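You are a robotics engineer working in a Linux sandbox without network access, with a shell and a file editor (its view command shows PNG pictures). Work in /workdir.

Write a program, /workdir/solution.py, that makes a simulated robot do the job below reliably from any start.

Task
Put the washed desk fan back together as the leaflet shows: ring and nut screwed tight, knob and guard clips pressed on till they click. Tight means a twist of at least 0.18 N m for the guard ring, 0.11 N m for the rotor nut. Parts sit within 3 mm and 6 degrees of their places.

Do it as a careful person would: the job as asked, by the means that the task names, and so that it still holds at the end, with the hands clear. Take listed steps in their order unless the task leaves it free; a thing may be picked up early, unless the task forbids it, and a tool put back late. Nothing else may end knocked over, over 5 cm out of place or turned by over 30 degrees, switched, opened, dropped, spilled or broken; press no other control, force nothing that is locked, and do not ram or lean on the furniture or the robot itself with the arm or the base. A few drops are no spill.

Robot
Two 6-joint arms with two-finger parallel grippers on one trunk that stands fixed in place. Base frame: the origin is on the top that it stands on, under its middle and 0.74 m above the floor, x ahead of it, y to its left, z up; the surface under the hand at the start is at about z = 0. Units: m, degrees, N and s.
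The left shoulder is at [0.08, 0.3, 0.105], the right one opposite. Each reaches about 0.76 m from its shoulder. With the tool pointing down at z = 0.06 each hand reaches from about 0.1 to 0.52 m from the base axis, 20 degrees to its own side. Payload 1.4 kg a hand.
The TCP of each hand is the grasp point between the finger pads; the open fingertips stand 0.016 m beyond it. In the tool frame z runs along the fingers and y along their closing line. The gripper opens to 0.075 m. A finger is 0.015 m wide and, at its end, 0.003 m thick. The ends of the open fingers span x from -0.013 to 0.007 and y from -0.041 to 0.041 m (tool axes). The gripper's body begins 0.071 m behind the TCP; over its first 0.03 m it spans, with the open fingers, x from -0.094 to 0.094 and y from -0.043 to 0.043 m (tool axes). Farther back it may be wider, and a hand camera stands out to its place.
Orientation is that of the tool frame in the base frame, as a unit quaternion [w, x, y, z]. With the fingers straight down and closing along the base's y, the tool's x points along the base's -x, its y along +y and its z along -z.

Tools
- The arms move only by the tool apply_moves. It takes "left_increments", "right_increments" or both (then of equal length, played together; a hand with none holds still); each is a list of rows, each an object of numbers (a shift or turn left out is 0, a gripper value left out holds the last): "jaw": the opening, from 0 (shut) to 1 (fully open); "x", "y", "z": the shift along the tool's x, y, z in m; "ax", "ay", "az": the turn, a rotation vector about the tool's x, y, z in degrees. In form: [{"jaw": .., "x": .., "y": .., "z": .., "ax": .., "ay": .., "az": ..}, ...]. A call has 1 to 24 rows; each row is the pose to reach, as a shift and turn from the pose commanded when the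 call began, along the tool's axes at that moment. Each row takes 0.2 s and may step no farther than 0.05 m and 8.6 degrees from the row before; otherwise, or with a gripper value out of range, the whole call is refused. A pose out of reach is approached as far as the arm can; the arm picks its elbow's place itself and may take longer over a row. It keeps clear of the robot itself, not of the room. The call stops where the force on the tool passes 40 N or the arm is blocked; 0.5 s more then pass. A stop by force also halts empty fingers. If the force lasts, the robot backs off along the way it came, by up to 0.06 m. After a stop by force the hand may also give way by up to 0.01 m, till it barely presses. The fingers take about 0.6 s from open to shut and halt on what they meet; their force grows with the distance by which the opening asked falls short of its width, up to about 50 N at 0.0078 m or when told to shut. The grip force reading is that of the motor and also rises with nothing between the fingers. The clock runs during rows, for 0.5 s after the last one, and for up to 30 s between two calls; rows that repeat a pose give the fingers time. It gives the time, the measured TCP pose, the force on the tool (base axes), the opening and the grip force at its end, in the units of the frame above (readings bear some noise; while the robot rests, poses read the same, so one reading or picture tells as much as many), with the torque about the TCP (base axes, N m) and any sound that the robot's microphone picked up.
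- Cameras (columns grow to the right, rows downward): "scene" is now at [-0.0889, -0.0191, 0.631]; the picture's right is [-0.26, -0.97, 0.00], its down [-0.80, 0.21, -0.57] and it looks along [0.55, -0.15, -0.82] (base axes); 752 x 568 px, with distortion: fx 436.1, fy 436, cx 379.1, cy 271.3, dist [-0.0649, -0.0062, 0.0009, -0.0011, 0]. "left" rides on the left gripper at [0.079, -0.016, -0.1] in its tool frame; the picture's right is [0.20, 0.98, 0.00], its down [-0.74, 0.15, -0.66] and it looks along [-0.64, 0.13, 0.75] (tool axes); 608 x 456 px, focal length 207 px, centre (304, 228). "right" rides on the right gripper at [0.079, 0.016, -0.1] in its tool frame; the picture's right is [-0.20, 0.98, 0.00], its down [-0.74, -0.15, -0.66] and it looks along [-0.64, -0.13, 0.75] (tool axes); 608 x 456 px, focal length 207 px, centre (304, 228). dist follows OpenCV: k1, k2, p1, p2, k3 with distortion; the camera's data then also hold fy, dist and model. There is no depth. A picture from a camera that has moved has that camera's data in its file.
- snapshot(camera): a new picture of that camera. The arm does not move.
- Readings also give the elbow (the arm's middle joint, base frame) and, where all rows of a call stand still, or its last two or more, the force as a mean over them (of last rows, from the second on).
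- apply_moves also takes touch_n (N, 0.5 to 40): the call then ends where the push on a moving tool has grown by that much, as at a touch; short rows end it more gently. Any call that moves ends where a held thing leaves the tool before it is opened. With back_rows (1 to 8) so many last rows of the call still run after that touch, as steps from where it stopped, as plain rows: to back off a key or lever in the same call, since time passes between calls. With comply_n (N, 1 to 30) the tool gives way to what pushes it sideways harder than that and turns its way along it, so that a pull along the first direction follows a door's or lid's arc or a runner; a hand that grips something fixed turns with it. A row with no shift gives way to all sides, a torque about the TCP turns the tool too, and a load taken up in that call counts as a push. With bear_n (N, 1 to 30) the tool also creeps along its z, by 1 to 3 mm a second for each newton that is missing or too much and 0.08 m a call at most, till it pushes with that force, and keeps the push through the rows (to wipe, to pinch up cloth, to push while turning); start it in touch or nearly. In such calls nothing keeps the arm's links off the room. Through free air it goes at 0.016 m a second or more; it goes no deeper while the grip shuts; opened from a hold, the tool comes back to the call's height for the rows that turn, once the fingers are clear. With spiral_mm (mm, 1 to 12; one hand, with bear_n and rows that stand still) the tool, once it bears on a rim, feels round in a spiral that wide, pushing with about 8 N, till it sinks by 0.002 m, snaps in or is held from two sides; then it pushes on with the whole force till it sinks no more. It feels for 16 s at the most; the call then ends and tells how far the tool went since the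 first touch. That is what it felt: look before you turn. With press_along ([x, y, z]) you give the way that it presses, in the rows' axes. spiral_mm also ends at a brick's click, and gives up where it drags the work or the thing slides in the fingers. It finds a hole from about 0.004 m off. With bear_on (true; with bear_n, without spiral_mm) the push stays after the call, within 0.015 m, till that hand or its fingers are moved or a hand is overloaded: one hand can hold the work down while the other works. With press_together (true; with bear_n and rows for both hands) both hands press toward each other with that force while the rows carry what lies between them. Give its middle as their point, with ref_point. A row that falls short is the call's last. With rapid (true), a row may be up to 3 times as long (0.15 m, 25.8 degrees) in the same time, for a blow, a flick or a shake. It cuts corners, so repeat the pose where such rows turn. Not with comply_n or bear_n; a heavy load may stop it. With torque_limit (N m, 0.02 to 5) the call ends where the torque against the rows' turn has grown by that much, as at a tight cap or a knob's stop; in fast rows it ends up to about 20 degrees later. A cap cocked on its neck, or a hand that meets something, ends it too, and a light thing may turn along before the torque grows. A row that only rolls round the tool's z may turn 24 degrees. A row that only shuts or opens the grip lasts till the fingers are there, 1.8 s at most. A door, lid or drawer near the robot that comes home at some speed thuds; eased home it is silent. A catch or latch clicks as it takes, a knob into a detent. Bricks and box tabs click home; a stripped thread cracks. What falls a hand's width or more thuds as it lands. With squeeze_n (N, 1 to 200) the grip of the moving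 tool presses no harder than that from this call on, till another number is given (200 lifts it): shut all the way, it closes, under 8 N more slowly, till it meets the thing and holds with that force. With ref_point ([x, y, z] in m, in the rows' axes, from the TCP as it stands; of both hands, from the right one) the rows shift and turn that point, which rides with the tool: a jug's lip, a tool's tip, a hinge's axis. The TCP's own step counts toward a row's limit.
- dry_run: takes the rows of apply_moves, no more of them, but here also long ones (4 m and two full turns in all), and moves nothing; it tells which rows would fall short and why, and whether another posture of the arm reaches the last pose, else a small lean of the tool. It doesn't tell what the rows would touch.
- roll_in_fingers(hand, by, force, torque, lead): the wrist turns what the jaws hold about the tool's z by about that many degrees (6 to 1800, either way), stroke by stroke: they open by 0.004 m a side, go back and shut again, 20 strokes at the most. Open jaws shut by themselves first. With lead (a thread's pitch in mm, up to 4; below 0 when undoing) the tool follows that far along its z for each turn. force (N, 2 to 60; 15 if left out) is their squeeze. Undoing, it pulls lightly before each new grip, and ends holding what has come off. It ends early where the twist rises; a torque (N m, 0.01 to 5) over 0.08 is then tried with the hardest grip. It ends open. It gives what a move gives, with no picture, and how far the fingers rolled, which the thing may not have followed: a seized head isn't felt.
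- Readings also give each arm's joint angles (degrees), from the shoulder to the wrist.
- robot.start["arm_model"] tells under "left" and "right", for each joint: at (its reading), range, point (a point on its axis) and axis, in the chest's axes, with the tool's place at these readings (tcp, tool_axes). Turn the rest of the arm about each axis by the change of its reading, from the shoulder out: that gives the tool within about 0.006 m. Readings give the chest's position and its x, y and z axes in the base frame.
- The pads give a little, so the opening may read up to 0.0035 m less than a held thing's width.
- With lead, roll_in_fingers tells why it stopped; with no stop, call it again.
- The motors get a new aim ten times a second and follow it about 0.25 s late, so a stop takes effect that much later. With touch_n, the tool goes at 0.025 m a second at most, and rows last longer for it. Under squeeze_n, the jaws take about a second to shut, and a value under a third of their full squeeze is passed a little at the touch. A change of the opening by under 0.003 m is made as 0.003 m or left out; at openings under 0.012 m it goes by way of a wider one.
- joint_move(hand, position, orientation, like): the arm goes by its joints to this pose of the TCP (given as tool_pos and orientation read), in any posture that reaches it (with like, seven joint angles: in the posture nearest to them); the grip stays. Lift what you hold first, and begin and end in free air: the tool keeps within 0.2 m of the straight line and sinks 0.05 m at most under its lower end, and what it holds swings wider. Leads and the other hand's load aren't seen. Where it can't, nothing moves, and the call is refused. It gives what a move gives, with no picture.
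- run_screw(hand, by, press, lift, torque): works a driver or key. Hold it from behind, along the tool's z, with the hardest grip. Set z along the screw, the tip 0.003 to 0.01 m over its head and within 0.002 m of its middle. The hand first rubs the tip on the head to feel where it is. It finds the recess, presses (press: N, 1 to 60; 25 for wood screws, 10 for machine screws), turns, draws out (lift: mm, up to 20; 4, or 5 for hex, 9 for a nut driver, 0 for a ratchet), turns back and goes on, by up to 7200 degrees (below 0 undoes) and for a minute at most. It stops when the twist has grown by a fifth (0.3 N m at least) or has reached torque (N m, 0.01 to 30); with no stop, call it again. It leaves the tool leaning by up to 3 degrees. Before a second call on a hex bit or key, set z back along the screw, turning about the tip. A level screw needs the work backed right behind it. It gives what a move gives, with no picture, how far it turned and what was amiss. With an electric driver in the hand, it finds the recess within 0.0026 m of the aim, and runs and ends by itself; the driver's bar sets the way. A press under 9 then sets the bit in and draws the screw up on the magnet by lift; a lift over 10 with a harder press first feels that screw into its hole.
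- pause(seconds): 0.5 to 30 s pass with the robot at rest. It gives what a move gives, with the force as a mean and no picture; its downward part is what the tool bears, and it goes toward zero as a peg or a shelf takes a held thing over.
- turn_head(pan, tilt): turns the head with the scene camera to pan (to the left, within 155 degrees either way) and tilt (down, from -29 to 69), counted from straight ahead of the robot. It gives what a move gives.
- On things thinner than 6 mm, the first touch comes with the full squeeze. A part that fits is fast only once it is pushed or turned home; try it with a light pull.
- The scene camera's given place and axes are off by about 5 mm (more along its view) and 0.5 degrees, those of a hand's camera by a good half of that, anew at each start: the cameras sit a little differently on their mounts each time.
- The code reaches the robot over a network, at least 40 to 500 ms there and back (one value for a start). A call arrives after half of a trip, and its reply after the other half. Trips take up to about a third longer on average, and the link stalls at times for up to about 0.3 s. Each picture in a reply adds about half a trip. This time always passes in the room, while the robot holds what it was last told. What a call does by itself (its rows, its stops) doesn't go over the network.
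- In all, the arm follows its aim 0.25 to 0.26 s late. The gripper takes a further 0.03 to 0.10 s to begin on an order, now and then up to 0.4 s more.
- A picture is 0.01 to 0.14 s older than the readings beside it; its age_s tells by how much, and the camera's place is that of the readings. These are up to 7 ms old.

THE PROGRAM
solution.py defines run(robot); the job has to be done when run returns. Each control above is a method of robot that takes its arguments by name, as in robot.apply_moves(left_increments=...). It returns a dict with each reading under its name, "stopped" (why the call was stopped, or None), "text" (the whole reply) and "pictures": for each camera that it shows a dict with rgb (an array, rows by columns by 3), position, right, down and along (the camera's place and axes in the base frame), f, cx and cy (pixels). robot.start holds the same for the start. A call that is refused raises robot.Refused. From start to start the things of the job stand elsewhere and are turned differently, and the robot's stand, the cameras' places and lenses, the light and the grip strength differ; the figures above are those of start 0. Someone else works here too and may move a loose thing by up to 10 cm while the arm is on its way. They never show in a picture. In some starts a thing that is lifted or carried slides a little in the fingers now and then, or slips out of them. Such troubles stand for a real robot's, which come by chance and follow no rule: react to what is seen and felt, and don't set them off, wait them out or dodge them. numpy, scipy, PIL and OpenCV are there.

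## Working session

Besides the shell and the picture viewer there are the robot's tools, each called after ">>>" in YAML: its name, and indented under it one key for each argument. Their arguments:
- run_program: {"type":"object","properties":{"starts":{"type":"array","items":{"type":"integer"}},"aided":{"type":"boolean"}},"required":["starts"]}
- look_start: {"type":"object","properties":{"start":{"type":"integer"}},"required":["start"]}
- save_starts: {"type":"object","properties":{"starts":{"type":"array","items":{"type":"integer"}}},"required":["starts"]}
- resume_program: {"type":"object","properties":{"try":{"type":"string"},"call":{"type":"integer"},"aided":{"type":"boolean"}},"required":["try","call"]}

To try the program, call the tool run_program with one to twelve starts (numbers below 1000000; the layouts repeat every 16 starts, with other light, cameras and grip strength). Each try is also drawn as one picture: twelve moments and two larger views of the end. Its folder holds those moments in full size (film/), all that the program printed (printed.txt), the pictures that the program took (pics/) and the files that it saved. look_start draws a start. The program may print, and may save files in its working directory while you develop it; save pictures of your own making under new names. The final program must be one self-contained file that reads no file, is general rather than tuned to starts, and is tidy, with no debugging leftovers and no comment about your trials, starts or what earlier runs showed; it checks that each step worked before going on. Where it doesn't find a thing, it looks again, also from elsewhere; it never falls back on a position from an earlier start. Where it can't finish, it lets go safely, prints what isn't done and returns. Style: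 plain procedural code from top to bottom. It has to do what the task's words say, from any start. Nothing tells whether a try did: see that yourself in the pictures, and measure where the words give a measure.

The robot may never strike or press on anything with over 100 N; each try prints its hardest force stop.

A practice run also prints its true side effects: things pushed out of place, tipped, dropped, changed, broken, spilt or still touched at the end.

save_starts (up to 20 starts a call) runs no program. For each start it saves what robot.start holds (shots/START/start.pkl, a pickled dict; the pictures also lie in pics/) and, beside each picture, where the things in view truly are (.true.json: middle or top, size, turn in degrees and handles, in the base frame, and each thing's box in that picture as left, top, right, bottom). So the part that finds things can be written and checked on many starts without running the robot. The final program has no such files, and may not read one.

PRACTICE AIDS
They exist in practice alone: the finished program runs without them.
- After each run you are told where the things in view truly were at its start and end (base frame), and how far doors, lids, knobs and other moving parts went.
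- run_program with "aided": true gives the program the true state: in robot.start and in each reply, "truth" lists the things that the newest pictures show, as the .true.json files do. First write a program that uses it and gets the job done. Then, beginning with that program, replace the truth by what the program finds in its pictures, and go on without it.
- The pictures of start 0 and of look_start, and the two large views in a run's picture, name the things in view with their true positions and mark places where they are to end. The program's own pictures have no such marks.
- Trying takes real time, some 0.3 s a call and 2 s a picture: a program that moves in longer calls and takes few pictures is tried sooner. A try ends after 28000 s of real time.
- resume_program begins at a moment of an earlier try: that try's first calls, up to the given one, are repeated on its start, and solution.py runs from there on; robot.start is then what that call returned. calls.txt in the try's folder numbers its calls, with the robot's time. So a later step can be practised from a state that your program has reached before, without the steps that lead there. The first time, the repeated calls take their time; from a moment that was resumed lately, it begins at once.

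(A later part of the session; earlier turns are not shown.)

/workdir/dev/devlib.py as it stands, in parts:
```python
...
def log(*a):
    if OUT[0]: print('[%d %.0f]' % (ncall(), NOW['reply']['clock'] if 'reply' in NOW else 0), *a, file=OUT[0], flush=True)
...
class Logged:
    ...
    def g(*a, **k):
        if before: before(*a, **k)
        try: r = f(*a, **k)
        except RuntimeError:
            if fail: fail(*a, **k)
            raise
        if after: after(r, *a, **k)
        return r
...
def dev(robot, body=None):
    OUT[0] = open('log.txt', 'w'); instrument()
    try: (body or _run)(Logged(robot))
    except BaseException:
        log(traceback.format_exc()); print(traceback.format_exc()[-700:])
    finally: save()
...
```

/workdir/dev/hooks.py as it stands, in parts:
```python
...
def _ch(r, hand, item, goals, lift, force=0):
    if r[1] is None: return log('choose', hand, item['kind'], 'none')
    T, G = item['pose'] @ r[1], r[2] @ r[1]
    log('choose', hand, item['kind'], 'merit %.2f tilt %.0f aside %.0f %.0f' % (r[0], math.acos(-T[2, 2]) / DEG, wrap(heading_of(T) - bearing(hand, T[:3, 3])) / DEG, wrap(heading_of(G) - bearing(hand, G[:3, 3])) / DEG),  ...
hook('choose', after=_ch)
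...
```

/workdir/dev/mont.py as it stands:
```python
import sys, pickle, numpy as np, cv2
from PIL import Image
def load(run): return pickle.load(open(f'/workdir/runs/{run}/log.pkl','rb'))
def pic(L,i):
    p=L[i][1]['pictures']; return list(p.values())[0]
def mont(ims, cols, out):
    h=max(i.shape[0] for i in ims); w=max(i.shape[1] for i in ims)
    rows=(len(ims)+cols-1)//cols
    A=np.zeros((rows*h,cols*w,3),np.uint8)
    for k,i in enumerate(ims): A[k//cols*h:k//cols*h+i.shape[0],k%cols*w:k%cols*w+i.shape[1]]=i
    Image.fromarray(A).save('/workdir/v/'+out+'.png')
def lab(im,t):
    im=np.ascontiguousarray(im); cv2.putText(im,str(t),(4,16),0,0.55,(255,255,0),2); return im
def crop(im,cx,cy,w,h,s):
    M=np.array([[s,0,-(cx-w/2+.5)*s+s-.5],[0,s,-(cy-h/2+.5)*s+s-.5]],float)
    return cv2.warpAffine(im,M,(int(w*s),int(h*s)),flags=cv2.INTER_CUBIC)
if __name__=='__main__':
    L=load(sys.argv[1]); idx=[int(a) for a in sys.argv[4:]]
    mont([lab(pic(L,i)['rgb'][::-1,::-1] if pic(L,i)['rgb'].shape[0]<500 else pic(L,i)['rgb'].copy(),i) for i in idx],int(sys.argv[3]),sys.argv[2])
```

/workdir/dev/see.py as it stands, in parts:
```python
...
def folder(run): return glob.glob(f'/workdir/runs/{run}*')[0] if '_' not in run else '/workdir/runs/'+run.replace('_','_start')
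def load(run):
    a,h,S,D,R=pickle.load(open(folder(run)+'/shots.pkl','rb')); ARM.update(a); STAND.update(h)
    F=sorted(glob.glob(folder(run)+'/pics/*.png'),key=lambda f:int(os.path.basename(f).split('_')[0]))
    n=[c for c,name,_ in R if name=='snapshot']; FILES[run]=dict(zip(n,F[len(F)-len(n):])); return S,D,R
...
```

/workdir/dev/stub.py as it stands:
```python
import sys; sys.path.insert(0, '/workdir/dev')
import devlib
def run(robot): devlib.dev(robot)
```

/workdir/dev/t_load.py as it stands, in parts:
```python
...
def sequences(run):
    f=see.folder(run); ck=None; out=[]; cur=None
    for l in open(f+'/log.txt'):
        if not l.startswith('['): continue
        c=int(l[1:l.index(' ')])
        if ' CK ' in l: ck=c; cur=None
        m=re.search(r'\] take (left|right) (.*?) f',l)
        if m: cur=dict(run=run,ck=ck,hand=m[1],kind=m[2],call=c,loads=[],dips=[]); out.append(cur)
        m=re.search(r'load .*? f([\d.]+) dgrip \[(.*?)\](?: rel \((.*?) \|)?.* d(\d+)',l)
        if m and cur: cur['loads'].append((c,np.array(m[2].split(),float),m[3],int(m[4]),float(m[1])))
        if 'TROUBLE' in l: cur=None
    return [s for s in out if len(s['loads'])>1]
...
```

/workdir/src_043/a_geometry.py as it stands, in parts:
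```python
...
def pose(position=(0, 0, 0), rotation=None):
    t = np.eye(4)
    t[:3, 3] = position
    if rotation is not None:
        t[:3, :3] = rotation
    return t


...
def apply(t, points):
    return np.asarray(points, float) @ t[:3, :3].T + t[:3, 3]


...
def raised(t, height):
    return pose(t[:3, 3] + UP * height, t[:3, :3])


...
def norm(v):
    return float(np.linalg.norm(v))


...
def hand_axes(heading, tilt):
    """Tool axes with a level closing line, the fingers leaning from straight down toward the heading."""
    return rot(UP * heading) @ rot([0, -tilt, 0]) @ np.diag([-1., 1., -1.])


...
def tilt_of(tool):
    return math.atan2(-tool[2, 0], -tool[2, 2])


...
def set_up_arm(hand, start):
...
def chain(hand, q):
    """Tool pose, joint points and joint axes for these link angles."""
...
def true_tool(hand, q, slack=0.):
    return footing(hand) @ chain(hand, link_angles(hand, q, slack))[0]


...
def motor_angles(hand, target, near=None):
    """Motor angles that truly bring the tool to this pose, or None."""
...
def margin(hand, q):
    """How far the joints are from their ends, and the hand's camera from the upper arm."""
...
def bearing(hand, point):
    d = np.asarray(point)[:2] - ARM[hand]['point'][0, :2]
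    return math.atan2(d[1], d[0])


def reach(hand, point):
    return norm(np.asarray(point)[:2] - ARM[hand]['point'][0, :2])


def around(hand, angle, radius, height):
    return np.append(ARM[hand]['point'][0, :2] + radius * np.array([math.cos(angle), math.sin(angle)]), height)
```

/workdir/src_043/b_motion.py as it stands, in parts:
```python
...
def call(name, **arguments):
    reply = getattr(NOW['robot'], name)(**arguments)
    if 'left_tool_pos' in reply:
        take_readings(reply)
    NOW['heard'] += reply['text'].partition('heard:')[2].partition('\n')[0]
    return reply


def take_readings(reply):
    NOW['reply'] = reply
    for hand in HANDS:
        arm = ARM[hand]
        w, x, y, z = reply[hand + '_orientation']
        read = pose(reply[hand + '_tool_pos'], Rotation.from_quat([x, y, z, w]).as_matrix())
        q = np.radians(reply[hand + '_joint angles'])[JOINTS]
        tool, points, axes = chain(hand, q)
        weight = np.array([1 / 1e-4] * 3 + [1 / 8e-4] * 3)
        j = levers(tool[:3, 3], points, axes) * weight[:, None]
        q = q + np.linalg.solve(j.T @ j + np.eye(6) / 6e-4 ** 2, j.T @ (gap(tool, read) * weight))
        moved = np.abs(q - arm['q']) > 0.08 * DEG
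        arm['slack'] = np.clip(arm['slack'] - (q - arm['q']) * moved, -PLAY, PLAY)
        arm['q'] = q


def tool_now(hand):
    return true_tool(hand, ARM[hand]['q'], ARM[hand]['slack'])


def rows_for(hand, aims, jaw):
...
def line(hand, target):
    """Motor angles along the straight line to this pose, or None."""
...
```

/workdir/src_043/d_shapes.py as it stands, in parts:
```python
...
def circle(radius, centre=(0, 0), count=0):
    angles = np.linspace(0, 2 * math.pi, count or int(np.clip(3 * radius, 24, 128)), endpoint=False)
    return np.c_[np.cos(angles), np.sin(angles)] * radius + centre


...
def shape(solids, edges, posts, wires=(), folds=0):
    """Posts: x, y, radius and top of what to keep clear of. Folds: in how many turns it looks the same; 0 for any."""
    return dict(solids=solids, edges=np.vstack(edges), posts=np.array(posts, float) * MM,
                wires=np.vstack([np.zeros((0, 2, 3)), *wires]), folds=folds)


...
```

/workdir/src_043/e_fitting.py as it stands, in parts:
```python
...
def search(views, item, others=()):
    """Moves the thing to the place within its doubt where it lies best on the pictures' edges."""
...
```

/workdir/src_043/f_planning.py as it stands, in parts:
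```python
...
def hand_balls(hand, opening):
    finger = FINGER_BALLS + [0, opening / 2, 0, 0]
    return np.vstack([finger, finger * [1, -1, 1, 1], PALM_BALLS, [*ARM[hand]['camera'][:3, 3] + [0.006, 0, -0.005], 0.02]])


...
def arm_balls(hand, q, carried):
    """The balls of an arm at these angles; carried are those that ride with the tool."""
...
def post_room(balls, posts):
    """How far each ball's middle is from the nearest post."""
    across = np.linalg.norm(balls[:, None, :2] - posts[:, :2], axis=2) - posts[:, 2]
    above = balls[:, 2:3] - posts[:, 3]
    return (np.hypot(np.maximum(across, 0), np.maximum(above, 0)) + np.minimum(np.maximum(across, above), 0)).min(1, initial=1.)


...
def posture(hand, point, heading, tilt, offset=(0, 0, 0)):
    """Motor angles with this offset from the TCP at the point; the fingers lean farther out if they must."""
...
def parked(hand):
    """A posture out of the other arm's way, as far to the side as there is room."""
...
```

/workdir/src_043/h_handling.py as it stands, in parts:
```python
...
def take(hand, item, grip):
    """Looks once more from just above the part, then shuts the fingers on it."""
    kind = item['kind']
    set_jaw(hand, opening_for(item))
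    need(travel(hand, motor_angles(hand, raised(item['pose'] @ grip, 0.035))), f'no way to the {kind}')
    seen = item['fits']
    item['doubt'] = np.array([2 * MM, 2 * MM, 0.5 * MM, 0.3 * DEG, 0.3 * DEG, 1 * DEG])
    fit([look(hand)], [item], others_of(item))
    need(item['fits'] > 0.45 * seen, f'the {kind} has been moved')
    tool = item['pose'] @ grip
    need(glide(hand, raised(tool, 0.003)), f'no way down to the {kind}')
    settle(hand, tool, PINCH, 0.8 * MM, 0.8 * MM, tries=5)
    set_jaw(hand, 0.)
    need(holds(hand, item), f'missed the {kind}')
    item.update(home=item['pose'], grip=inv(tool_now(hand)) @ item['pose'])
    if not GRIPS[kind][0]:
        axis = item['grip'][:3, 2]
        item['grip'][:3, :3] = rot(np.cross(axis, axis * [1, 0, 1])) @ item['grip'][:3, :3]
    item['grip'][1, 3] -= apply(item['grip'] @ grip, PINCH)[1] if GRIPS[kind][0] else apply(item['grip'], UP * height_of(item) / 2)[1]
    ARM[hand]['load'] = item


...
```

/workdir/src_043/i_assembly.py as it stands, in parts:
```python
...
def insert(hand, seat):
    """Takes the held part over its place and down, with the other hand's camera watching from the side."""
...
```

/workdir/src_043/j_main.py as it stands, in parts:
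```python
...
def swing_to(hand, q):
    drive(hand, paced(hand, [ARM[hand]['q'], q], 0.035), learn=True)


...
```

```bash
cd /workdir && cat > /tmp/q.py <<'E'
import sys,re,collections; sys.path.insert(0,'/workdir/dev')
from devlib import *
out,A=pickle.load(open('runs/043_start3/dry.pkl','rb')); ARM.update(A)
print(collections.Counter(re.search(r'\(row \d+: (.*?);',t)[1] for _,_,t in out if 'short' in t))
good=[];bad=[]
for h,path,t in out:
    m=re.search(r'\(row (\d+): (.*?);',t)
    k=int(m[1])-1 if m else len(path)
    good+=[(h,q) for q in path[max(0,k-4):k]]
    if m: bad.append((h,path[k],m[2],path[k-1]))
def feats(h,q):
    t,p,_=chain(h,q); cam=apply(t,ARM[h]['camera'][:3,3]); b=hand_balls(h,FULL_GAP); B=np.c_[apply(t,b[:,:3]),b[:,3]]
    base=ARM[h]['point'][0]
    def seg(B,a,b): 
        s=np.linspace(a,b,20); return (np.linalg.norm(B[:,None,:3]-s,axis=2).min(1)-B[:,3])
    links=np.c_[np.linspace(p[2],p[3],5),np.full(5,0.0)]
    return dict(cam_base=seg(B[-1:],base*[1,1,0],base*[1,1,0]+[0,0,.07]).min(), cam_sh=norm(cam-p[1]), cam_up=seg(B[-1:],p[1],p[2]).min(),
      hand_base=seg(B[:-1],base*[1,1,0],base*[1,1,0]+[0,0,.07]).min(), hand_up=seg(B[:-1],p[1],p[2]).min(), mast=seg(np.vstack([B,links]),np.zeros(3),UP*.6).min(), wrist=reach(h,p[4]), marg=margin(h,q)*0.08)
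G=[feats(*g) for g in good]; keys=list(G[0]); G=np.array([[g[k] for k in keys] for g in G])*1e3
print(keys); print('good min',G.min(0)); print('good 1%',np.percentile(G,1,axis=0))
Bd=np.array([[feats(h,q)[k] for k in keys] for h,q,w,_ in bad if 'body' in w])*1e3
print(len(Bd)); 
pickle.dump((good,bad),open('/tmp/gb.pkl','wb'))
for row,(h,q,w,_) in list(zip(Bd,[b for b in bad if 'body' in b[2]]))[::4]: print(row.round(), np.degrees(q).round())
for h,q,w,_ in bad:
    if 'body' not in w: print(w,np.degrees(q).round(),round(feats(h,q)['wrist']*1e3))
E
python /tmp/q.py
```

```text
Counter({"the arm would meet the robot's body": 181})
['cam_base', 'cam_sh', 'cam_up', 'hand_base', 'hand_up', 'mast', 'wrist', 'marg']
good min [ 55.58  56.9   27.66  56.56  30.52 -29.88   8.45 -18.1 ]
good 1% [73.3  66.96 37.54 73.2  46.79  1.76 63.86 -8.23]
181
[203. 184. 131. 150. 125.  23. 268.  16.] [105.  -7. 118.  76.  99. -47.]
[115.  93.  43. 110.  78.  19. 260.   3.] [ 93.  -0. 129.  70.  95. -11.]
[228. 219. 176. 257. 201.  -7. 313.  53.] [ 95.  -7. 105.  50.  93.   5.]
[165. 146.  94.  63.  43. 208. 209.  12.] [  8. -15. 134.  80.  76.  30.]
[181. 163. 119.  66.  41. 156. 192.  11.] [ 37. -19. 138.  80.  71.  42.]
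[ 79.  77.  60.  75.  44. 238. 142.   2.] [ 16. -38. 145.  79. 134.  78.]
[127. 115.  88.  69.  56. 279. 198.  33.] [-21. -17. 144.  64. 106. -46.]
[166. 149. 109.  98.  73.  90. 220.  24.] [125. -14. 135.  71. 109. -48.]
[263. 264. 232. 270. 233.   9. 375.  61.] [ 84.  13. 109.  45. 101.  39.]
[182. 187. 165. 179. 157.  34. 251.  51.] [105. -16. 137.  38. 141.  54.]
[269. 257. 196. 249. 216.  -6. 357.  31.] [ 93.  11. 104.  65. 105. -55.]
[ 86.  71.  34. 110.  62. 144. 113.  -9.] [ 69. -54. 135.  64.  90.  -0.]
[271. 262. 239. 218. 188.  10. 313.  27.] [ 83.   1. 110.  69. 114.  77.]
[188. 169. 117.  67.  42. 152. 186.   4.] [ 51. -24. 132.  85.  77.  40.]
[283. 280. 256. 238. 207.   8. 344.  26.] [ 83.  10. 106.  69. 125.  82.]
[ 90.  78.  62.  71.  42. 165. 112.   3.] [ 52. -51. 140.  80.  63. -65.]
[113. 106.  91.  77.  52. 236. 163.  23.] [  7. -34. 142.  71.  59. -85.]
[ 68.  74.  56.  88.  62. 146. 153.  -1.] [ 50. -42. 152.  53.  61. -57.]
[188. 198. 172. 216. 195.  33. 279.  49.] [ 75. -11. 140.   8.  63. -25.]
[132. 115.  72.  64.  41. 226. 185.  18.] [ 33. -26. 138.  75.  98. -39.]
[109. 103.  87.  74.  51. 217. 147.  28.] [-36. -43. 145.  65. 108.  56.]
[109.  98.  71. 131.  93.  36. 263.  23.] [ 88.  -7. 131.  56.  90.   9.]
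[ 88.  69.  38. 113.  69. 157. 178.  -6.] [ 53. -34. 137.  65.  84. -27.]
[278. 289. 267. 265. 226.  41. 334.  62.] [ 81.   7. 127.  25. 134.  59.]
[138. 123. 108.  71.  41. 200. 153.  15.] [-47. -38. 137.  77.  76. -74.]
[144. 129.  82.  70.  41. 232. 150.   8.] [-21. -38. 131.  82.  92.  32.]
[160. 143. 119.  77.  44. 194. 134.   4.] [-46. -42. 129.  85. 103.  59.]
[ 85.  68.  39. 117.  74. 200. 135.  -7.] [ 31. -49. 135.  59.  73. -16.]
[ 97.  80.  28. 111.  52. 165. 148. -13.] [-60. -42. 135.  71.  91.   3.]
[104.  98.  82.  74.  48. 143. 144.  10.] [116. -37. 142.  81. 132.  89.]
[ 77.  64.  39. 107.  68. 145. 163. -11.] [-76. -43. 140.  49.  90.   0.]
[ 80.  62.  37. 112.  72. 172. 181. -13.] [-75. -36. 137.  58.  82. -20.]
[113.  89.  24.  90.  58. 267. 219. -10.] [-46. -15. 133.  75.  92.  -9.]
[ 75.  68.  42. 100.  63. 156. 156.  -7.] [ 63. -46. 144.  44. 101.  11.]
[174. 158. 135.  73.  43. 174. 156.  10.] [ 16. -37. 132.  81.  93.  60.]
[275. 259. 226. 213. 175.   5. 287.  12.] [ 91.  -5. 105.  80.  75. -90.]
[317. 318. 298. 247. 201.  36. 349.  17.] [ 87.  15. 110.  67. 138. 106.]
[350. 348. 321. 267. 214.  17. 372.  23.] [ 95.  19. 105.  63. 119. 101.]
[ 73.  60.  35. 105.  64. 261.  78. -15.] [ 15. -67. 141.  49.  85.  -2.]
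[155. 136.  78.  66.  43. 206. 197.  11.] [ 40. -19. 135.  80. 106. -38.]
[282. 270. 239. 234. 203. -21. 323.  27.] [ 92.   2. 107.  69.  79. -84.]
[129. 110.  64.  64.  44. 282. 202.  20.] [-17. -18. 138.  74. 102. -34.]
[ 78.  59.  36. 106.  66. 144. 144. -16.] [-82. -44. 136.  70.  56. -44.]
[109.  94.  76.  73.  45. 182. 124.   9.] [ 38. -46. 136.  82.  66. -67.]
[247. 236. 162. 272. 183.   2. 366.  27.] [92.  9. 92. 68. 92. 13.]
[236. 228. 212. 175. 153.  19. 272.  36.] [ 89.  -6. 126.  61.  77. -92.]
```

```bash
cd /workdir && cat > /tmp/q.py <<'E'
import sys,re,collections; sys.path.insert(0,'/workdir/dev')
from devlib import *
out,A=pickle.load(open('runs/043_start3/dry.pkl','rb')); ARM.update(A)
good,bad=pickle.load(open('/tmp/gb.pkl','rb'))
def table(h,q):
    t,p,_=chain(h,q); b=hand_balls(h,FULL_GAP)[30:]; B=apply(t,b[:,:3]); base=ARM[h]['point'][0]
    own=np.vstack([base*[1,1,0.3],base,np.linspace(p[1],p[2],7)])
    return np.linalg.norm(B[:,None]-own,axis=2)-b[:,3:]
def mast(h,q):
    t,p,_=chain(h,q); return post_room(b:=arm_balls(h,q,hand_balls(h,FULL_GAP)),MAST[None]).__sub__(b[:,3]).min()
G=np.array([table(*g) for g in good if mast(*g)>0.]); bad=[b for b in bad if mast(b[0],b[1])>0.]; B=np.array([table(h,q) for h,q,*_ in bad])
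print(len(G),len(B)); print((G.min(0)*1e3).round().astype(int))
for rb,rs,ru in [(76,60,45),(78,62,48),(80,62,50),(82,65,52),(80,66,45),(84,70,50)]:
  for cut in (0,8):
    r=np.array([rb,rb,rs]+[ru]*6)*MM; r=r-np.r_[np.zeros(13),cut*MM][:,None]*np.r_[0,0,np.ones(7)]
    print(rb,rs,ru,cut,'bad passed',((B-r).min((1,2))>0).sum(),'worst %.1f'%((B-r).min((1,2)).max()*1e3),'good refused',((G-r).min((1,2))<0).sum())
E
python /tmp/q.py
```

```text
3255 132
[[109  80  47  59  82 106 138 175 211]
 [ 98  88  49  68 100 122 152 187 222]
 [ 77  63  44  51  79 112 144 180 213]
 [128 109  70  81 101 124 155 188 225]
 [122 103  82  95 121 149 180 214 247]
 [105  82  62  81  96 122 155 192 222]
 [150 121  85  98 110 124 149 180 211]
 [150 125  98 107 129 151 175 205 234]
 [135 107  81  86 103 125 152 184 210]
 [105  80  51  69  96 124 155 186 218]
 [ 88  82  38  53  76  94 119 151 186]
 [ 81  62  31  39  51  65  89 123 158]
 [142 108  66  65  80 106 139 165 193]
 [ 68  56  39  34  28  33  61  99 132]]
76 60 45 0 bad passed 46 worst 30.4 good refused 342
76 60 45 8 bad passed 50 worst 30.4 good refused 204
78 62 48 0 bad passed 41 worst 28.4 good refused 405
78 62 48 8 bad passed 43 worst 28.4 good refused 264
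80 62 50 0 bad passed 41 worst 28.1 good refused 415
80 62 50 8 bad passed 41 worst 28.1 good refused 280
82 65 52 0 bad passed 28 worst 25.1 good refused 475
82 65 52 8 bad passed 28 worst 25.1 good refused 351
80 66 45 0 bad passed 27 worst 26.4 good refused 451
80 66 45 8 bad passed 30 worst 26.4 good refused 318
84 70 50 0 bad passed 21 worst 22.4 good refused 540
84 70 50 8 bad passed 21 worst 22.4 good refused 434
```

```bash
cd /workdir && cat > /tmp/q.py <<'E'
import sys,re,collections; sys.path.insert(0,'/workdir/dev')
from devlib import *
out,A=pickle.load(open('runs/043_start3/dry.pkl','rb')); ARM.update(A)
good,bad=pickle.load(open('/tmp/gb.pkl','rb'))
def mast(h,q):
    b=arm_balls(h,q,hand_balls(h,FULL_GAP)); return (post_room(b,MAST[None])-b[:,3]).min()
good=[g for g in good if mast(*g)>0]; bad=[b[:2] for b in bad if mast(b[0],b[1])>0.]
C=np.array([(x,y,z) for x in np.arange(-.12,.11,.015) for y in np.arange(-.06,.061,.02) for z in np.arange(-.2,0.01,.015)])
def dist(h,q):
    t,p,_=chain(h,q); P=apply(t,C*[1,1 if h=='right' else -1,1]); base=ARM[h]['point'][0]; o=[]
    for a,b in ((base*[1,1,0],base),(p[1],p[1]+1e-4*UP),(p[1],p[2])):
        s=np.clip((P-a)@(b-a)/((b-a)@(b-a)),0,1); o.append(np.linalg.norm(P-a-s[:,None]*(b-a),axis=1))
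    return np.array(o,np.float32)
G=np.array([dist(*g) for g in good]); B=np.array([dist(*b) for b in bad]); R=np.percentile(G,1.0,axis=0)
left=np.ones(len(B),bool)
for k in range(10):
    cover=(B[left]<R).sum(0); i,j=np.unravel_index(cover.argmax(),cover.shape)
    print(['base','shoulder','upper'][i],(C[j]*1e3).round(),'r %.0f'%(R[i,j]*1e3),cover.max()); left&=~(B[:,i,j]<R[i,j])
    if not left.any(): break
print(left.sum())
for (h,q),l in zip(bad,left):
    if l: print(h,np.degrees(q).round(),'mast %.0f'%(1e3*mast(h,q)))
E
python /tmp/q.py
```

```text
upper [  75.   20. -125.] r 70 45
shoulder [-45.   0. -65.] r 122 34
shoulder [ 90.  20. -95.] r 60 13
base [-60.   0. -50.] r 159 12
base [-75.  20. -95.] r 176 8
upper [  0. -40. -35.] r 67 6
upper [-30.  60. -65.] r 82 3
base [-30. -60. -50.] r 111 2
base [   0.  -40. -200.] r 138 2
upper [  90.   20. -125.] r 59 2
5
right [125. -14. 135.  71. 109. -48.] mast 41
left [ 63. -46. 144.  44. 101.  11.] mast 106
left [-83. -16. 136.  68.  79.  33.] mast 159
left [-80. -22. 141.  59.  90.  25.] mast 132
left [-57. -22. 136.  71.  95. -44.] mast 140
```

```bash
cd /workdir && for s in 150 152 154; do grep -B5 "no way down" runs/042_start$s/log.txt | grep -v "CK\|found\|fan (" | head -6 | cut -c1-170; echo; done; cat > /tmp/q.py <<'E'
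import sys,re; sys.path.insert(0,'/workdir/dev')
from see import *
for run in ('042_150','042_152','042_154'):
    S,D,R=load(run)
    for l in [l for l in open(folder(run)+'/log.txt') if 'no way down' in l][:2]:
        c=int(l[1:l.index(' ')]); r=[r for k,n,r in R if k<=c and 'left_tool_pos' in r][-1]
        h=min(HANDS,key=lambda h:r[h+'_tool_pos'][2]); q=np.radians(r[h+'_joint angles'])[JOINTS]; t=true_tool(h,q)
        print(run,c,h,np.degrees(q).round(),t[:3,3],'tilt %.0f'%(tilt_of(t)/DEG),'margins',[round(margin(h,motor_angles(h,raised(t,-d),q))/DEG,1) for d in np.arange(-0.005,0.041,0.005)])
E
python /tmp/q.py
```

```text
[543 1127]   rim at 29
[543 1127] examine left clip (248.9 221.2 4.4 | -0.4 -1.2 -2.4) f0.93  d115
[543 1127] choose left clip merit 0.72 tilt 41 aside 21 16 pinch [-0.    0.   12.45]
[547 1137]   >> apply_moves None left hand out of reach, approached as far as the arm can: row 3 (row 3: the arm would meet the robot's body; short by 0.003 m and 0.0 deg
[548 1140] TROUBLE no way down to the clip
--

[597 1070] stray False nut (-8.4 -2.0 167.2 | -6.7 4.9 -105.7) f0.03 l0.00 d184
[603 1086] examine right nut (241.9 -327.3 25.1 | 0.8 1.0 -84.0) INV f0.94  d194
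[603 1086] turn_over right (241.9 -327.3 25.1 | 0.8 1.0 -84.0) INV
[607 1094]   >> apply_moves None right hand out of reach, approached as far as the arm can: row 4 (row 4: the arm would meet the robot's body; short by 0.008 m and 0.0 de
[608 1097] TROUBLE no way down to the nut
--

[683 1274] put_down right 6 (164.0 59.6 7.3 | -66.0 -24.0 114.7)
[689 1293]   dip 4.0 True [-0.8, -1.8, 2.5]
[701 1320] examine left clip (165.3 58.4 10.3 | -59.3 -30.1 121.9) f0.82  d173
[701 1320] turn_over left (165.3 58.4 10.3 | -59.3 -30.1 121.9)
[705 1325]   >> apply_moves None left hand out of reach, approached as far as the arm can: row 3 (row 3: the arm would meet the robot's body; short by 0.01 m and 0.0 degr
[706 1327] TROUBLE no way down to the clip

042_150 548 left [ 36. -46. 156.  32. 109.  27.] [0.24 0.22 0.04] tilt 41 margins [15.2, 16.3, 17.6, 16.7, 15.6, 14.6, 13.5, 12.5, 11.4, 10.4]
042_150 579 left [ 35. -46. 156.  31. 107.  26.] [0.24 0.22 0.04] tilt 40 margins [14.4, 15.6, 17.0, 16.5, 15.5, 14.4, 13.3, 12.3, 11.3, 10.2]
042_152 608 right [-36. -39. 153.  44.  52. -60.] [ 0.24 -0.33  0.04] tilt 42 margins [15.3, 16.6, 18.1, 19.8, 19.2, 18.1, 17.1, 16.1, 15.1, 14.2]
042_152 639 right [-36. -39. 153.  44.  52. -60.] [ 0.24 -0.33  0.04] tilt 42 margins [16.5, 17.8, 19.3, 20.3, 19.3, 18.2, 17.2, 16.2, 15.3, 14.3]
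042_154 706 left [ 69. -31. 152.  18.  97.   6.] [0.16 0.07 0.05] tilt 42 margins [24.2, 23.2, 22.2, 21.3, 20.3, 19.4, 18.5, 17.6, 16.7, 15.8]
042_154 738 left [ 63. -30. 153.  17.  85.  -8.] [0.16 0.07 0.04] tilt 42 margins [23.0, 22.0, 21.0, 20.1, 19.2, 18.2, 17.3, 16.5, 15.6, 14.8]
```

```bash
cd /workdir && cat > solution.py <<'E'
import sys; sys.path.insert(0, '/workdir/dev')
import devlib
from devlib import *
def body(robot):
    NOW.update(robot=robot, heard='')
    for hand in HANDS: set_up_arm(hand, robot.start)
    take_readings(robot.start)
    for hand in HANDS:
        here = tool_now(hand)[:3, 3]; side = bearing(hand, here)
        swing_to(hand, posture(hand, around(hand, side, min(reach(hand, here), 0.42), 0.25), side, 0.3))
        swing_to(hand, parked(hand))
    rng = np.random.default_rng(2); out = []
    for hand, sign in (('right', -1), ('left', 1)):
        swing_to(hand, posture(hand, around(hand, 0, 0.3, 0.2), 0, 0.3))
        n = 0
        while n < 500:
            p = np.array([rng.uniform(0.13, 0.3), sign * rng.uniform(-0.05, 0.62), rng.uniform(0.012, 0.05)])
            axes = hand_axes(bearing(hand, p) + rng.uniform(-100, 100) * DEG, rng.uniform(-30, 46) * DEG)
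            q = motor_angles(hand, pose(p, axes))
            if margin(hand, q) < 1 * DEG: continue
            t, pp, _ = chain(hand, q); cam = apply(t, ARM[hand]['camera'][:3, 3]); palm = apply(t, [-0.05, 0, -0.1])
            if min(cam[0], palm[0]) > 0.17 or min(cam[0], palm[0]) > 0.13 and min(reach(hand, cam), reach(hand, palm)) > 0.15: continue
            far = pose(around(hand, bearing(hand, p), reach(hand, p) + 0.08, p[2] + 0.02), axes); q1 = motor_angles(hand, far, q)
            if margin(hand, q1) < 1 * DEG: continue
            q0 = ARM[hand]['aim']; path = list(np.linspace(q0, q1, 8)[1:]) + list(np.linspace(q1, q, 18)[1:])
            try: r = robot.dry_run(**{hand + '_increments': rows_for(hand, path, None)})
            except robot.Refused as e: print(e); continue
            out.append((hand, path, r['text'])); n += 1
        swing_to(hand, parked(hand))
    pickle.dump((out, ARM), open('dry.pkl', 'wb'))
def run(robot): devlib.dev(robot, body)
E
```

```text
(no output)
```

>>> run_program:
  starts: [3]

```text
start 3: the program ran to its end; ended at 134 s after 1008 calls; force stops 0; side effects: none; picture: runs/044_start3/film.png
truly, at the start (base frame, m): desk fan body middle [0.422, -0.052, 0.084], turned -90.0 degrees; rear guard middle [0.376, 0.378, 0.036], turned -179.0 degrees; fan rotor middle [0.304, -0.279, 0.02], turned -55.0 degrees; front guard middle [0.447, -0.432, 0.029], turned -90.0 degrees; speed knob middle [0.245, 0.217, 0.013], turned -8.0 degrees; guard ring middle [0.475, 0.165, 0.011], turned -90.0 degrees; rotor nut middle [0.407, 0.185, 0.015], turned -52.0 degrees; guard clip middle [0.202, 0.264, 0.007], turned 85.0 degrees; guard clip middle [0.329, 0.165, 0.013], turned 155.0 degrees; guard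 clip middle [0.464, -0.311, 0.013], turned 121.0 degrees; guard clip middle [0.327, -0.431, 0.013], turned -129.0 degrees; left fan tray middle [0.385, 0.275, 0.006], turned -90.0 degrees; right fan tray middle [0.385, -0.365, 0.006], turned -90.0 degrees; daisy t-shirt middle [0.332, 0.587, 0.044], its own corners (two of the hem, then the upper outer ends) [[0.34, 0.493, 0.003], [0.314, 0.597, 0.002], [0.461, 0.506, 0.012], [0.273, 0.518, 0.001]], the middle of its top edge [0.364, 0.697, 0.005], 12% lying open; desk fan leaflet middle [0.647, -0.045, 0.133], turned -90.0 degrees
truly, at the end (base frame, m): desk fan body middle [0.422, -0.052, 0.084], turned -90.0 degrees; rear guard middle [0.376, 0.378, 0.036], turned -179.0 degrees; fan rotor middle [0.304, -0.279, 0.02], turned -55.0 degrees; front guard middle [0.447, -0.432, 0.029], turned -90.0 degrees; speed knob middle [0.245, 0.217, 0.013], turned -8.0 degrees; guard ring middle [0.475, 0.165, 0.011], turned -90.0 degrees; rotor nut middle [0.407, 0.185, 0.015], turned -52.0 degrees; guard clip middle [0.202, 0.264, 0.007], turned 85.0 degrees; guard clip middle [0.329, 0.165, 0.013], turned 155.0 degrees; guard clip middle [0.464, -0.311, 0.013], turned 121.0 degrees; guard clip middle [0.327, -0.431, 0.013], turned -129.0 degrees; daisy t-shirt middle [0.332, 0.587, 0.044], its own corners (two of the hem, then the upper outer ends) [[0.34, 0.493, 0.003], [0.314, 0.597, 0.002], [0.461, 0.506, 0.012], [0.273, 0.518, 0.001]], the middle of its top edge [0.364, 0.697, 0.005], 12% lying open; right fan tray middle [0.385, -0.365, 0.006], turned -90.0 degrees; left fan tray middle [0.385, 0.275, 0.006], turned -90.0 degrees
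```

```bash
cd /workdir && cp dev/stub.py solution.py && cat > /tmp/q.py <<'E'
import sys,re,collections; sys.path.insert(0,'/workdir/dev')
from devlib import *
good=[];bad=[]
for run in ('043','044'):
  out,A=pickle.load(open(f'runs/{run}_start3/dry.pkl','rb')); ARM.update(A)
  for h,path,t in out:
    m=re.search(r'\(row (\d+): (.*?);',t)
    k=int(m[1])-1 if m else len(path)
    good+=[(h,q,run) for q in path[max(0,k-3):k]]
    if m and 'body' in m[2]: bad.append((h,path[k],run))
pickle.dump((good,bad),open('/tmp/gb.pkl','wb'))
im=np.full((500,1400,3),255,np.uint8)
for S,col in ((good,(0,160,0)),(bad,(255,0,0))):
    for h,q,run in S:
        if run!='044': continue
        t=chain(h,q)[0]; c=apply(t,ARM[h]['camera'][:3,3]); y=abs(c[1]) if True else c[1]
        y=c[1]*(1 if h=='left' else -1)
        if c[2]<0.1: cv2.circle(im,(int(100+y*1200),int(300-c[0]*1200)),2,col,-1)
        if 0.1<y<0.5: cv2.circle(im,(int(900+reach(h,c)*2500),int(480-c[2]*2500)),2,col,-1)
cv2.circle(im,(int(100+.3*1200),int(300-.06*1200)),120,(0,0,0),1); cv2.circle(im,(100,300),120,(0,0,0),1)
for r in (0.05,0.1,0.15): cv2.line(im,(int(900+r*2500),0),(int(900+r*2500),499),(150,150,150)); cv2.line(im,(900,int(480-r*2500)),(1399,int(480-r*2500)),(150,150,150))
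cv2.imwrite('v/a.png',im[...,::-1]); print(len(good),len(bad))
E
python /tmp/q.py
```

```text
5700 341
```

View /workdir/v/a.png

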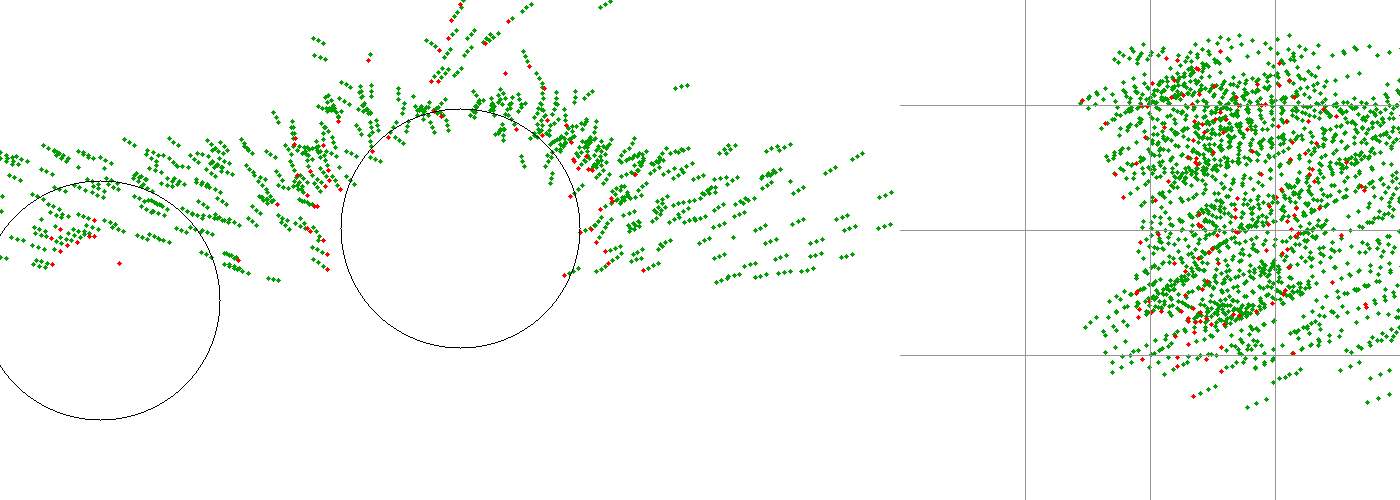

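```bash
cd /workdir && cat > /tmp/q.py <<'E'
import sys,re,collections; sys.path.insert(0,'/workdir/dev')
from devlib import *
out,A=pickle.load(open('runs/044_start3/dry.pkl','rb')); ARM.update(A)
good,bad=pickle.load(open('/tmp/gb.pkl','rb'))
def mast(h,q):
    b=arm_balls(h,q,hand_balls(h,FULL_GAP)); return (post_room(b,MAST[None])-b[:,3]).min()
good=[g[:2] for g in good if mast(*g[:2])>0.003]; bad=[b[:2] for b in bad if mast(b[0],b[1])>0.003]
C=np.array([(x,y,z) for x in np.arange(-.12,.11,.02) for y in np.arange(-.06,.061,.03) for z in np.arange(-.2,0.01,.02)])
names=[str((c*1e3).round()) for c in C]+['p3','p34','p4','p45','p5','p23']
own=['z0','z3','z6','shoulder','u1','u2','u3','upper','front z0']
def dist(h,q):
    t,p,_=chain(h,q); P=np.vstack([apply(t,C*[1,1 if h=='right' else -1,1]),p[3],(p[3]+p[4])/2,p[4],(p[4]+p[5])/2,p[5],0.3*p[2]+0.7*p[3]]); base=ARM[h]['point'][0]; o=[]
    for a,b in [(x,x+1e-4*UP) for x in (base*[1,1,0],base*[1,1,.5],base,p[1],p[1]*.85+p[2]*.15,p[1]*.7+p[2]*.3,p[1]*.5+p[2]*.5)]+[(p[1],p[2]),(base*[1,0.8,0],base*[1,1.2,0])]:
        s=np.clip((P-a)@(b-a)/((b-a)@(b-a)),0,1); o.append(np.linalg.norm(P-a-s[:,None]*(b-a),axis=1))
    return np.array(o,np.float16)
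G=np.array([dist(*g) for g in good]); B=np.array([dist(*b) for b in bad]); 
for pc in (1,4):
  R=np.array([np.percentile(G[:,i].astype(np.float32),pc,axis=0) for i in range(G.shape[1])]); print(len(G),len(B))
  left=np.ones(len(B),bool)
  for k in range(8):
    cover=(B[left]<R).sum(0); i,j=np.unravel_index(cover.argmax(),cover.shape)
    print(own[i],names[j],'r %.0f'%(R[i,j]*1e3),cover.max()); left&=~(B[:,i,j]<R[i,j])
    if not left.any(): break
  print(left.sum())
Q=np.degrees([q for h,q in bad]); Qg=np.degrees([q for h,q in good])
for lo in range(125,165,4): print(lo,((Qg[:,2]>lo)&(Qg[:,2]<lo+4)).sum(),((Q[:,2]>lo)&(Q[:,2]<lo+4)).sum(), np.sort(np.abs(Q[(Q[:,2]>lo)&(Q[:,2]<lo+4),3]).round())[::4])
E
python /tmp/q.py
```

```text
5187 269
upper [-20. -30. -60.] r 86 66
shoulder [-20.  30. -60.] r 87 64
u1 [  80.   30. -120.] r 71 36
front z0 [-20.   0. -60.] r 137 27
front z0 [ 100.    0. -100.] r 77 21
shoulder [  80.    0. -100.] r 64 14
shoulder [ 0.  0. -0.] r 91 11
u1 [  60.   30. -140.] r 84 6
24
5187 269
shoulder [-20.   0. -60.] r 114 150
upper [  80.   30. -140.] r 74 58
front z0 [ -40.    0. -140.] r 203 33
z3 [ 100.    0. -100.] r 109 11
front z0 [-20.   0. -20.] r 128 10
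z0 [ -40.   60. -160.] r 217 4
shoulder [ 60.   0. -20.] r 75 3
0
125 417 1 [79.]
129 482 9 [75. 82. 85.]
133 491 37 [58. 63. 64. 67. 68. 71. 74. 77. 80. 84.]
137 472 45 [46. 54. 58. 59. 64. 68. 69. 72. 74. 75. 79. 80.]
141 448 59 [41. 45. 59. 63. 64. 64. 65. 66. 67. 67. 68. 70. 71. 72. 76.]
145 343 58 [39. 57. 58. 60. 60. 61. 62. 63. 63. 64. 65. 66. 67. 68. 71.]
149 206 37 [18. 28. 34. 53. 59. 60. 62. 62. 63. 65.]
153 132 15 [12. 24. 38. 63.]
157 57 5 [23. 61.]
161 23 2 [9.]
```

```bash
cd /workdir && cat > /tmp/q.py <<'E'
import sys,re,collections; sys.path.insert(0,'/workdir/dev')
from devlib import *
from scipy.optimize import differential_evolution as de
out,A=pickle.load(open('runs/044_start3/dry.pkl','rb')); ARM.update(A)
good,bad=pickle.load(open('/tmp/gb.pkl','rb'))
def mast(h,q):
    b=arm_balls(h,q,hand_balls(h,FULL_GAP)); return (post_room(b,MAST[None])-b[:,3]).min()
good=[g[:2] for g in good if mast(*g[:2])>0.003]; bad=[b[:2] for b in bad if mast(b[0],b[1])>0.003]
bad+=[('left',np.radians([36,-46,156,32,109,27])),('right',np.radians([-36,-39,153,44,52,-60])),('left',np.radians([69,-31,152,18,97,6])),('right',np.radians([-32.1,-25.3,147.5,56.8,43.1,-71]))]*3
def local(h,q):
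    t,p,_=chain(h,q); return apply(inv(t),np.vstack([p[0]*[1,1,0.4],np.linspace(p[1],p[2],7)]))*[1,1 if h=='right' else -1,1]
G=np.array([local(*g) for g in good]); B=np.array([local(*b) for b in bad])
def rule(x,L):
    palm=np.linalg.norm(L-[x[0],0,x[1]],axis=2); cam=np.linalg.norm(L-[x[2],0,x[3]],axis=2)
    return np.minimum.reduce([palm[:,0]-x[4],palm[:,1]-x[5],palm[:,2:].min(1)-x[6],cam[:,0]-x[7],cam[:,1]-x[8],cam[:,2:].min(1)-x[9]])
def cost(x): return (1/(1+np.exp(-rule(x,B)/0.001))).mean()*2+(1/(1+np.exp(rule(x,G)/0.001))).mean()
r=de(cost,[(-.06,.02),(-.1,-.02),(.05,.11),(-.15,-.08),(.08,.17),(.07,.14),(.06,.12),(.07,.14),(.05,.11),(.04,.1)],seed=0,maxiter=60,popsize=10,polish=False)
x=r.x; print((x*1e3).round(),(rule(x,B)>0).sum(),len(B),(rule(x,G)<0).sum(),len(G),(np.sort(rule(x,B))[-12:]*1e3).round(1),(rule(x,B)[-4:]*1e3).round(1))
E
python /tmp/q.py; grep -h "choose" runs/036*/log.txt runs/042*/log.txt | sed 's/.*choose //; s/pinch.*//' | awk '{k=$2; for(i=1;i<=NF;i++) if($i=="merit"){print k, $(i+1), $(i+3)}}' | sort | uniq | awk '{a[$1]=a[$1]" "$2"/"$3} END{for(k in a) print k, a[k]}'
```

```text
[ -18.  -72.   75. -117.   96.  140.   74.  140.   85.   80.] 3 281 1366 5187 [-2.9 -2.8 -2.3 -2.3 -1.4 -1.1 -1.  -0.8 -0.2  1.7  1.7  7.6] [-31.5  -4.7  -8.3 -12.2]
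rotor  0.79/37 0.80/36 0.82/32 0.90/20 0.91/24 0.92/24 0.94/20 0.95/19 0.98/16 0.98/20
clip  0.11/36 0.12/28 0.15/40 0.15/44 0.20/31 0.22/28 0.22/36 0.24/36 0.24/42 0.25/36 0.25/37 0.37/44 0.38/29 0.38/43 0.39/43 0.42/26 0.48/4 0.59/3 0.65/39 0.68/39 0.68/41 0.72/19 0.72/40 0.72/41 0.73/10 0.73/19 0.73/41 0.73/43 0.74/44 0.76/42 0.77/39 0.77/41 0.80/19
front  0.78/40 0.79/36 0.91/24 0.92/24 0.94/24 0.96/20
nut  0.77/38 0.79/38 0.89/27 0.90/26 0.91/23 0.93/24 0.94/15 0.94/18 0.99/19
body  0.90/24 0.95/16 0.96/16 0.97/16 0.98/16 0.99/16
ring  0.80/36 0.87/24 0.88/24 0.89/24 0.91/21 0.92/16 0.92/19 0.92/20 0.93/20 0.94/16 0.99/16
knob  0.56/4 0.79/32 0.87/13 0.88/16 0.90/17 0.93/16 0.94/17 0.95/16 0.96/15 0.99/16 0.99/17 1.00/16
rear  0.75/40 0.77/36 0.84/28 0.85/28 0.86/24 0.87/28 0.88/24 0.88/28 0.89/25 0.93/24 0.94/20 0.95/20
```

```bash
cd /workdir && cat dev/t_plan.py dev/t_tip.py dev/ed.py
```

```text
import sys; sys.path.insert(0,'/workdir/dev')
from see import *
import devlib
devlib.instrument(); OUT[0]=sys.stdout
run,ck,k=sys.argv[1:4]; S,D,R=load(run); arm={h:dict(ARM[h]) for h in HANDS}; load_state(folder(run)+'/ck_%s.pkl'%ck)
NOW['reply']=[r for c,n,r in R if c<=int(ck) and 'left_tool_pos' in r][-1]
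vs,t,o=D[int(k)]; vs=[with_rgb(run,v) for v in vs]; it=part(t[0]['kind']); it['pose']=t[0]['pose']
devlib.map_rims(vs,it); fan=part('body'); t0=time.time()
for h in HANDS: ARM[h]['q']=parked(h)
for h in HANDS: devlib.choose(h,it,[fan['pose']@s for s in seats_for(it['kind'])],0.03)
print(time.time()-t0)
import sys; sys.path.insert(0,'/workdir/dev')
from see import *
run,ck='036_147',648
S,D,R=load(run); load_state(folder(run)+f'/ck_{ck}.pkl'); NOW['reply']=[r for c,n,r in R if c<=ck and 'left_tool_pos' in r][-1]
item=min([t for t in WORLD if t['kind']=='clip'],key=lambda t:t['pose'][0,3]); hand='left'
floor=middle_of(item)*[1,1,0]+UP*0.003; room=surroundings(hand,[item]); print(floor,bearing(hand,floor)/DEG,reach(hand,floor))
for hd in (-30,-15,0,15,30):
    row=[]
    for t in range(-28,45,8):
        tool=pinch_at(floor,2*MM,hd*DEG,t*DEG); q=motor_angles(hand,tool); h=motor_angles(hand,raised(tool,0.04))
        row.append('%4.0f/%3.0f/%3.0f/%4.1f'%(margin(hand,q)/DEG,margin(hand,h)/DEG,1e3*clearance(arm_balls(hand,q,hand_balls(hand,0.026)),*room,floor=-1.) if q is not None else 0,off_rims(hand,item,tool)[0]))
    print(hd,' '.join(row))
print('free field: reach, aside -> feasible tilts')
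FLOOR['rims']=np.zeros((0,4)); WORLD[:]=[]; room=surroundings(hand)
for r in (0.14,0.17,0.2,0.24,0.28,0.32,0.38,0.45,0.52):
    row=[]
    for aside in (0,30,60,90,120,150,180):
        p=around(hand,-0.1,r,0.003); ok=[]
        for t in range(-40,57,2):
            tool=pinch_at(p,2*MM,-0.1+aside*DEG,t*DEG); q=motor_angles(hand,tool); h=motor_angles(hand,raised(tool,0.03))
            if min(margin(hand,q),margin(hand,h))>2.5*DEG and clearance(arm_balls(hand,q,hand_balls(hand,0.026)),*room,floor=-1.)>0.003: ok.append(t)
        row.append('%4d..%3d'%(ok[0],ok[-1]) if ok else '    -    ')
    print(r,' '.join(row))
def sub(f, old, new, count=1):
    p='/workdir/src/'+f; s=open(p).read()
    assert s.count(old)>=1, (f, old[:60])
    open(p,'w').write(s.replace(old,new,count))
def between(f, start, end, new):
    p='/workdir/src/'+f; s=open(p).read()
    i=s.index(start); j=s.index(end,i) if end else len(s)
    open(p,'w').write(s[:i]+new+s[j:])
```

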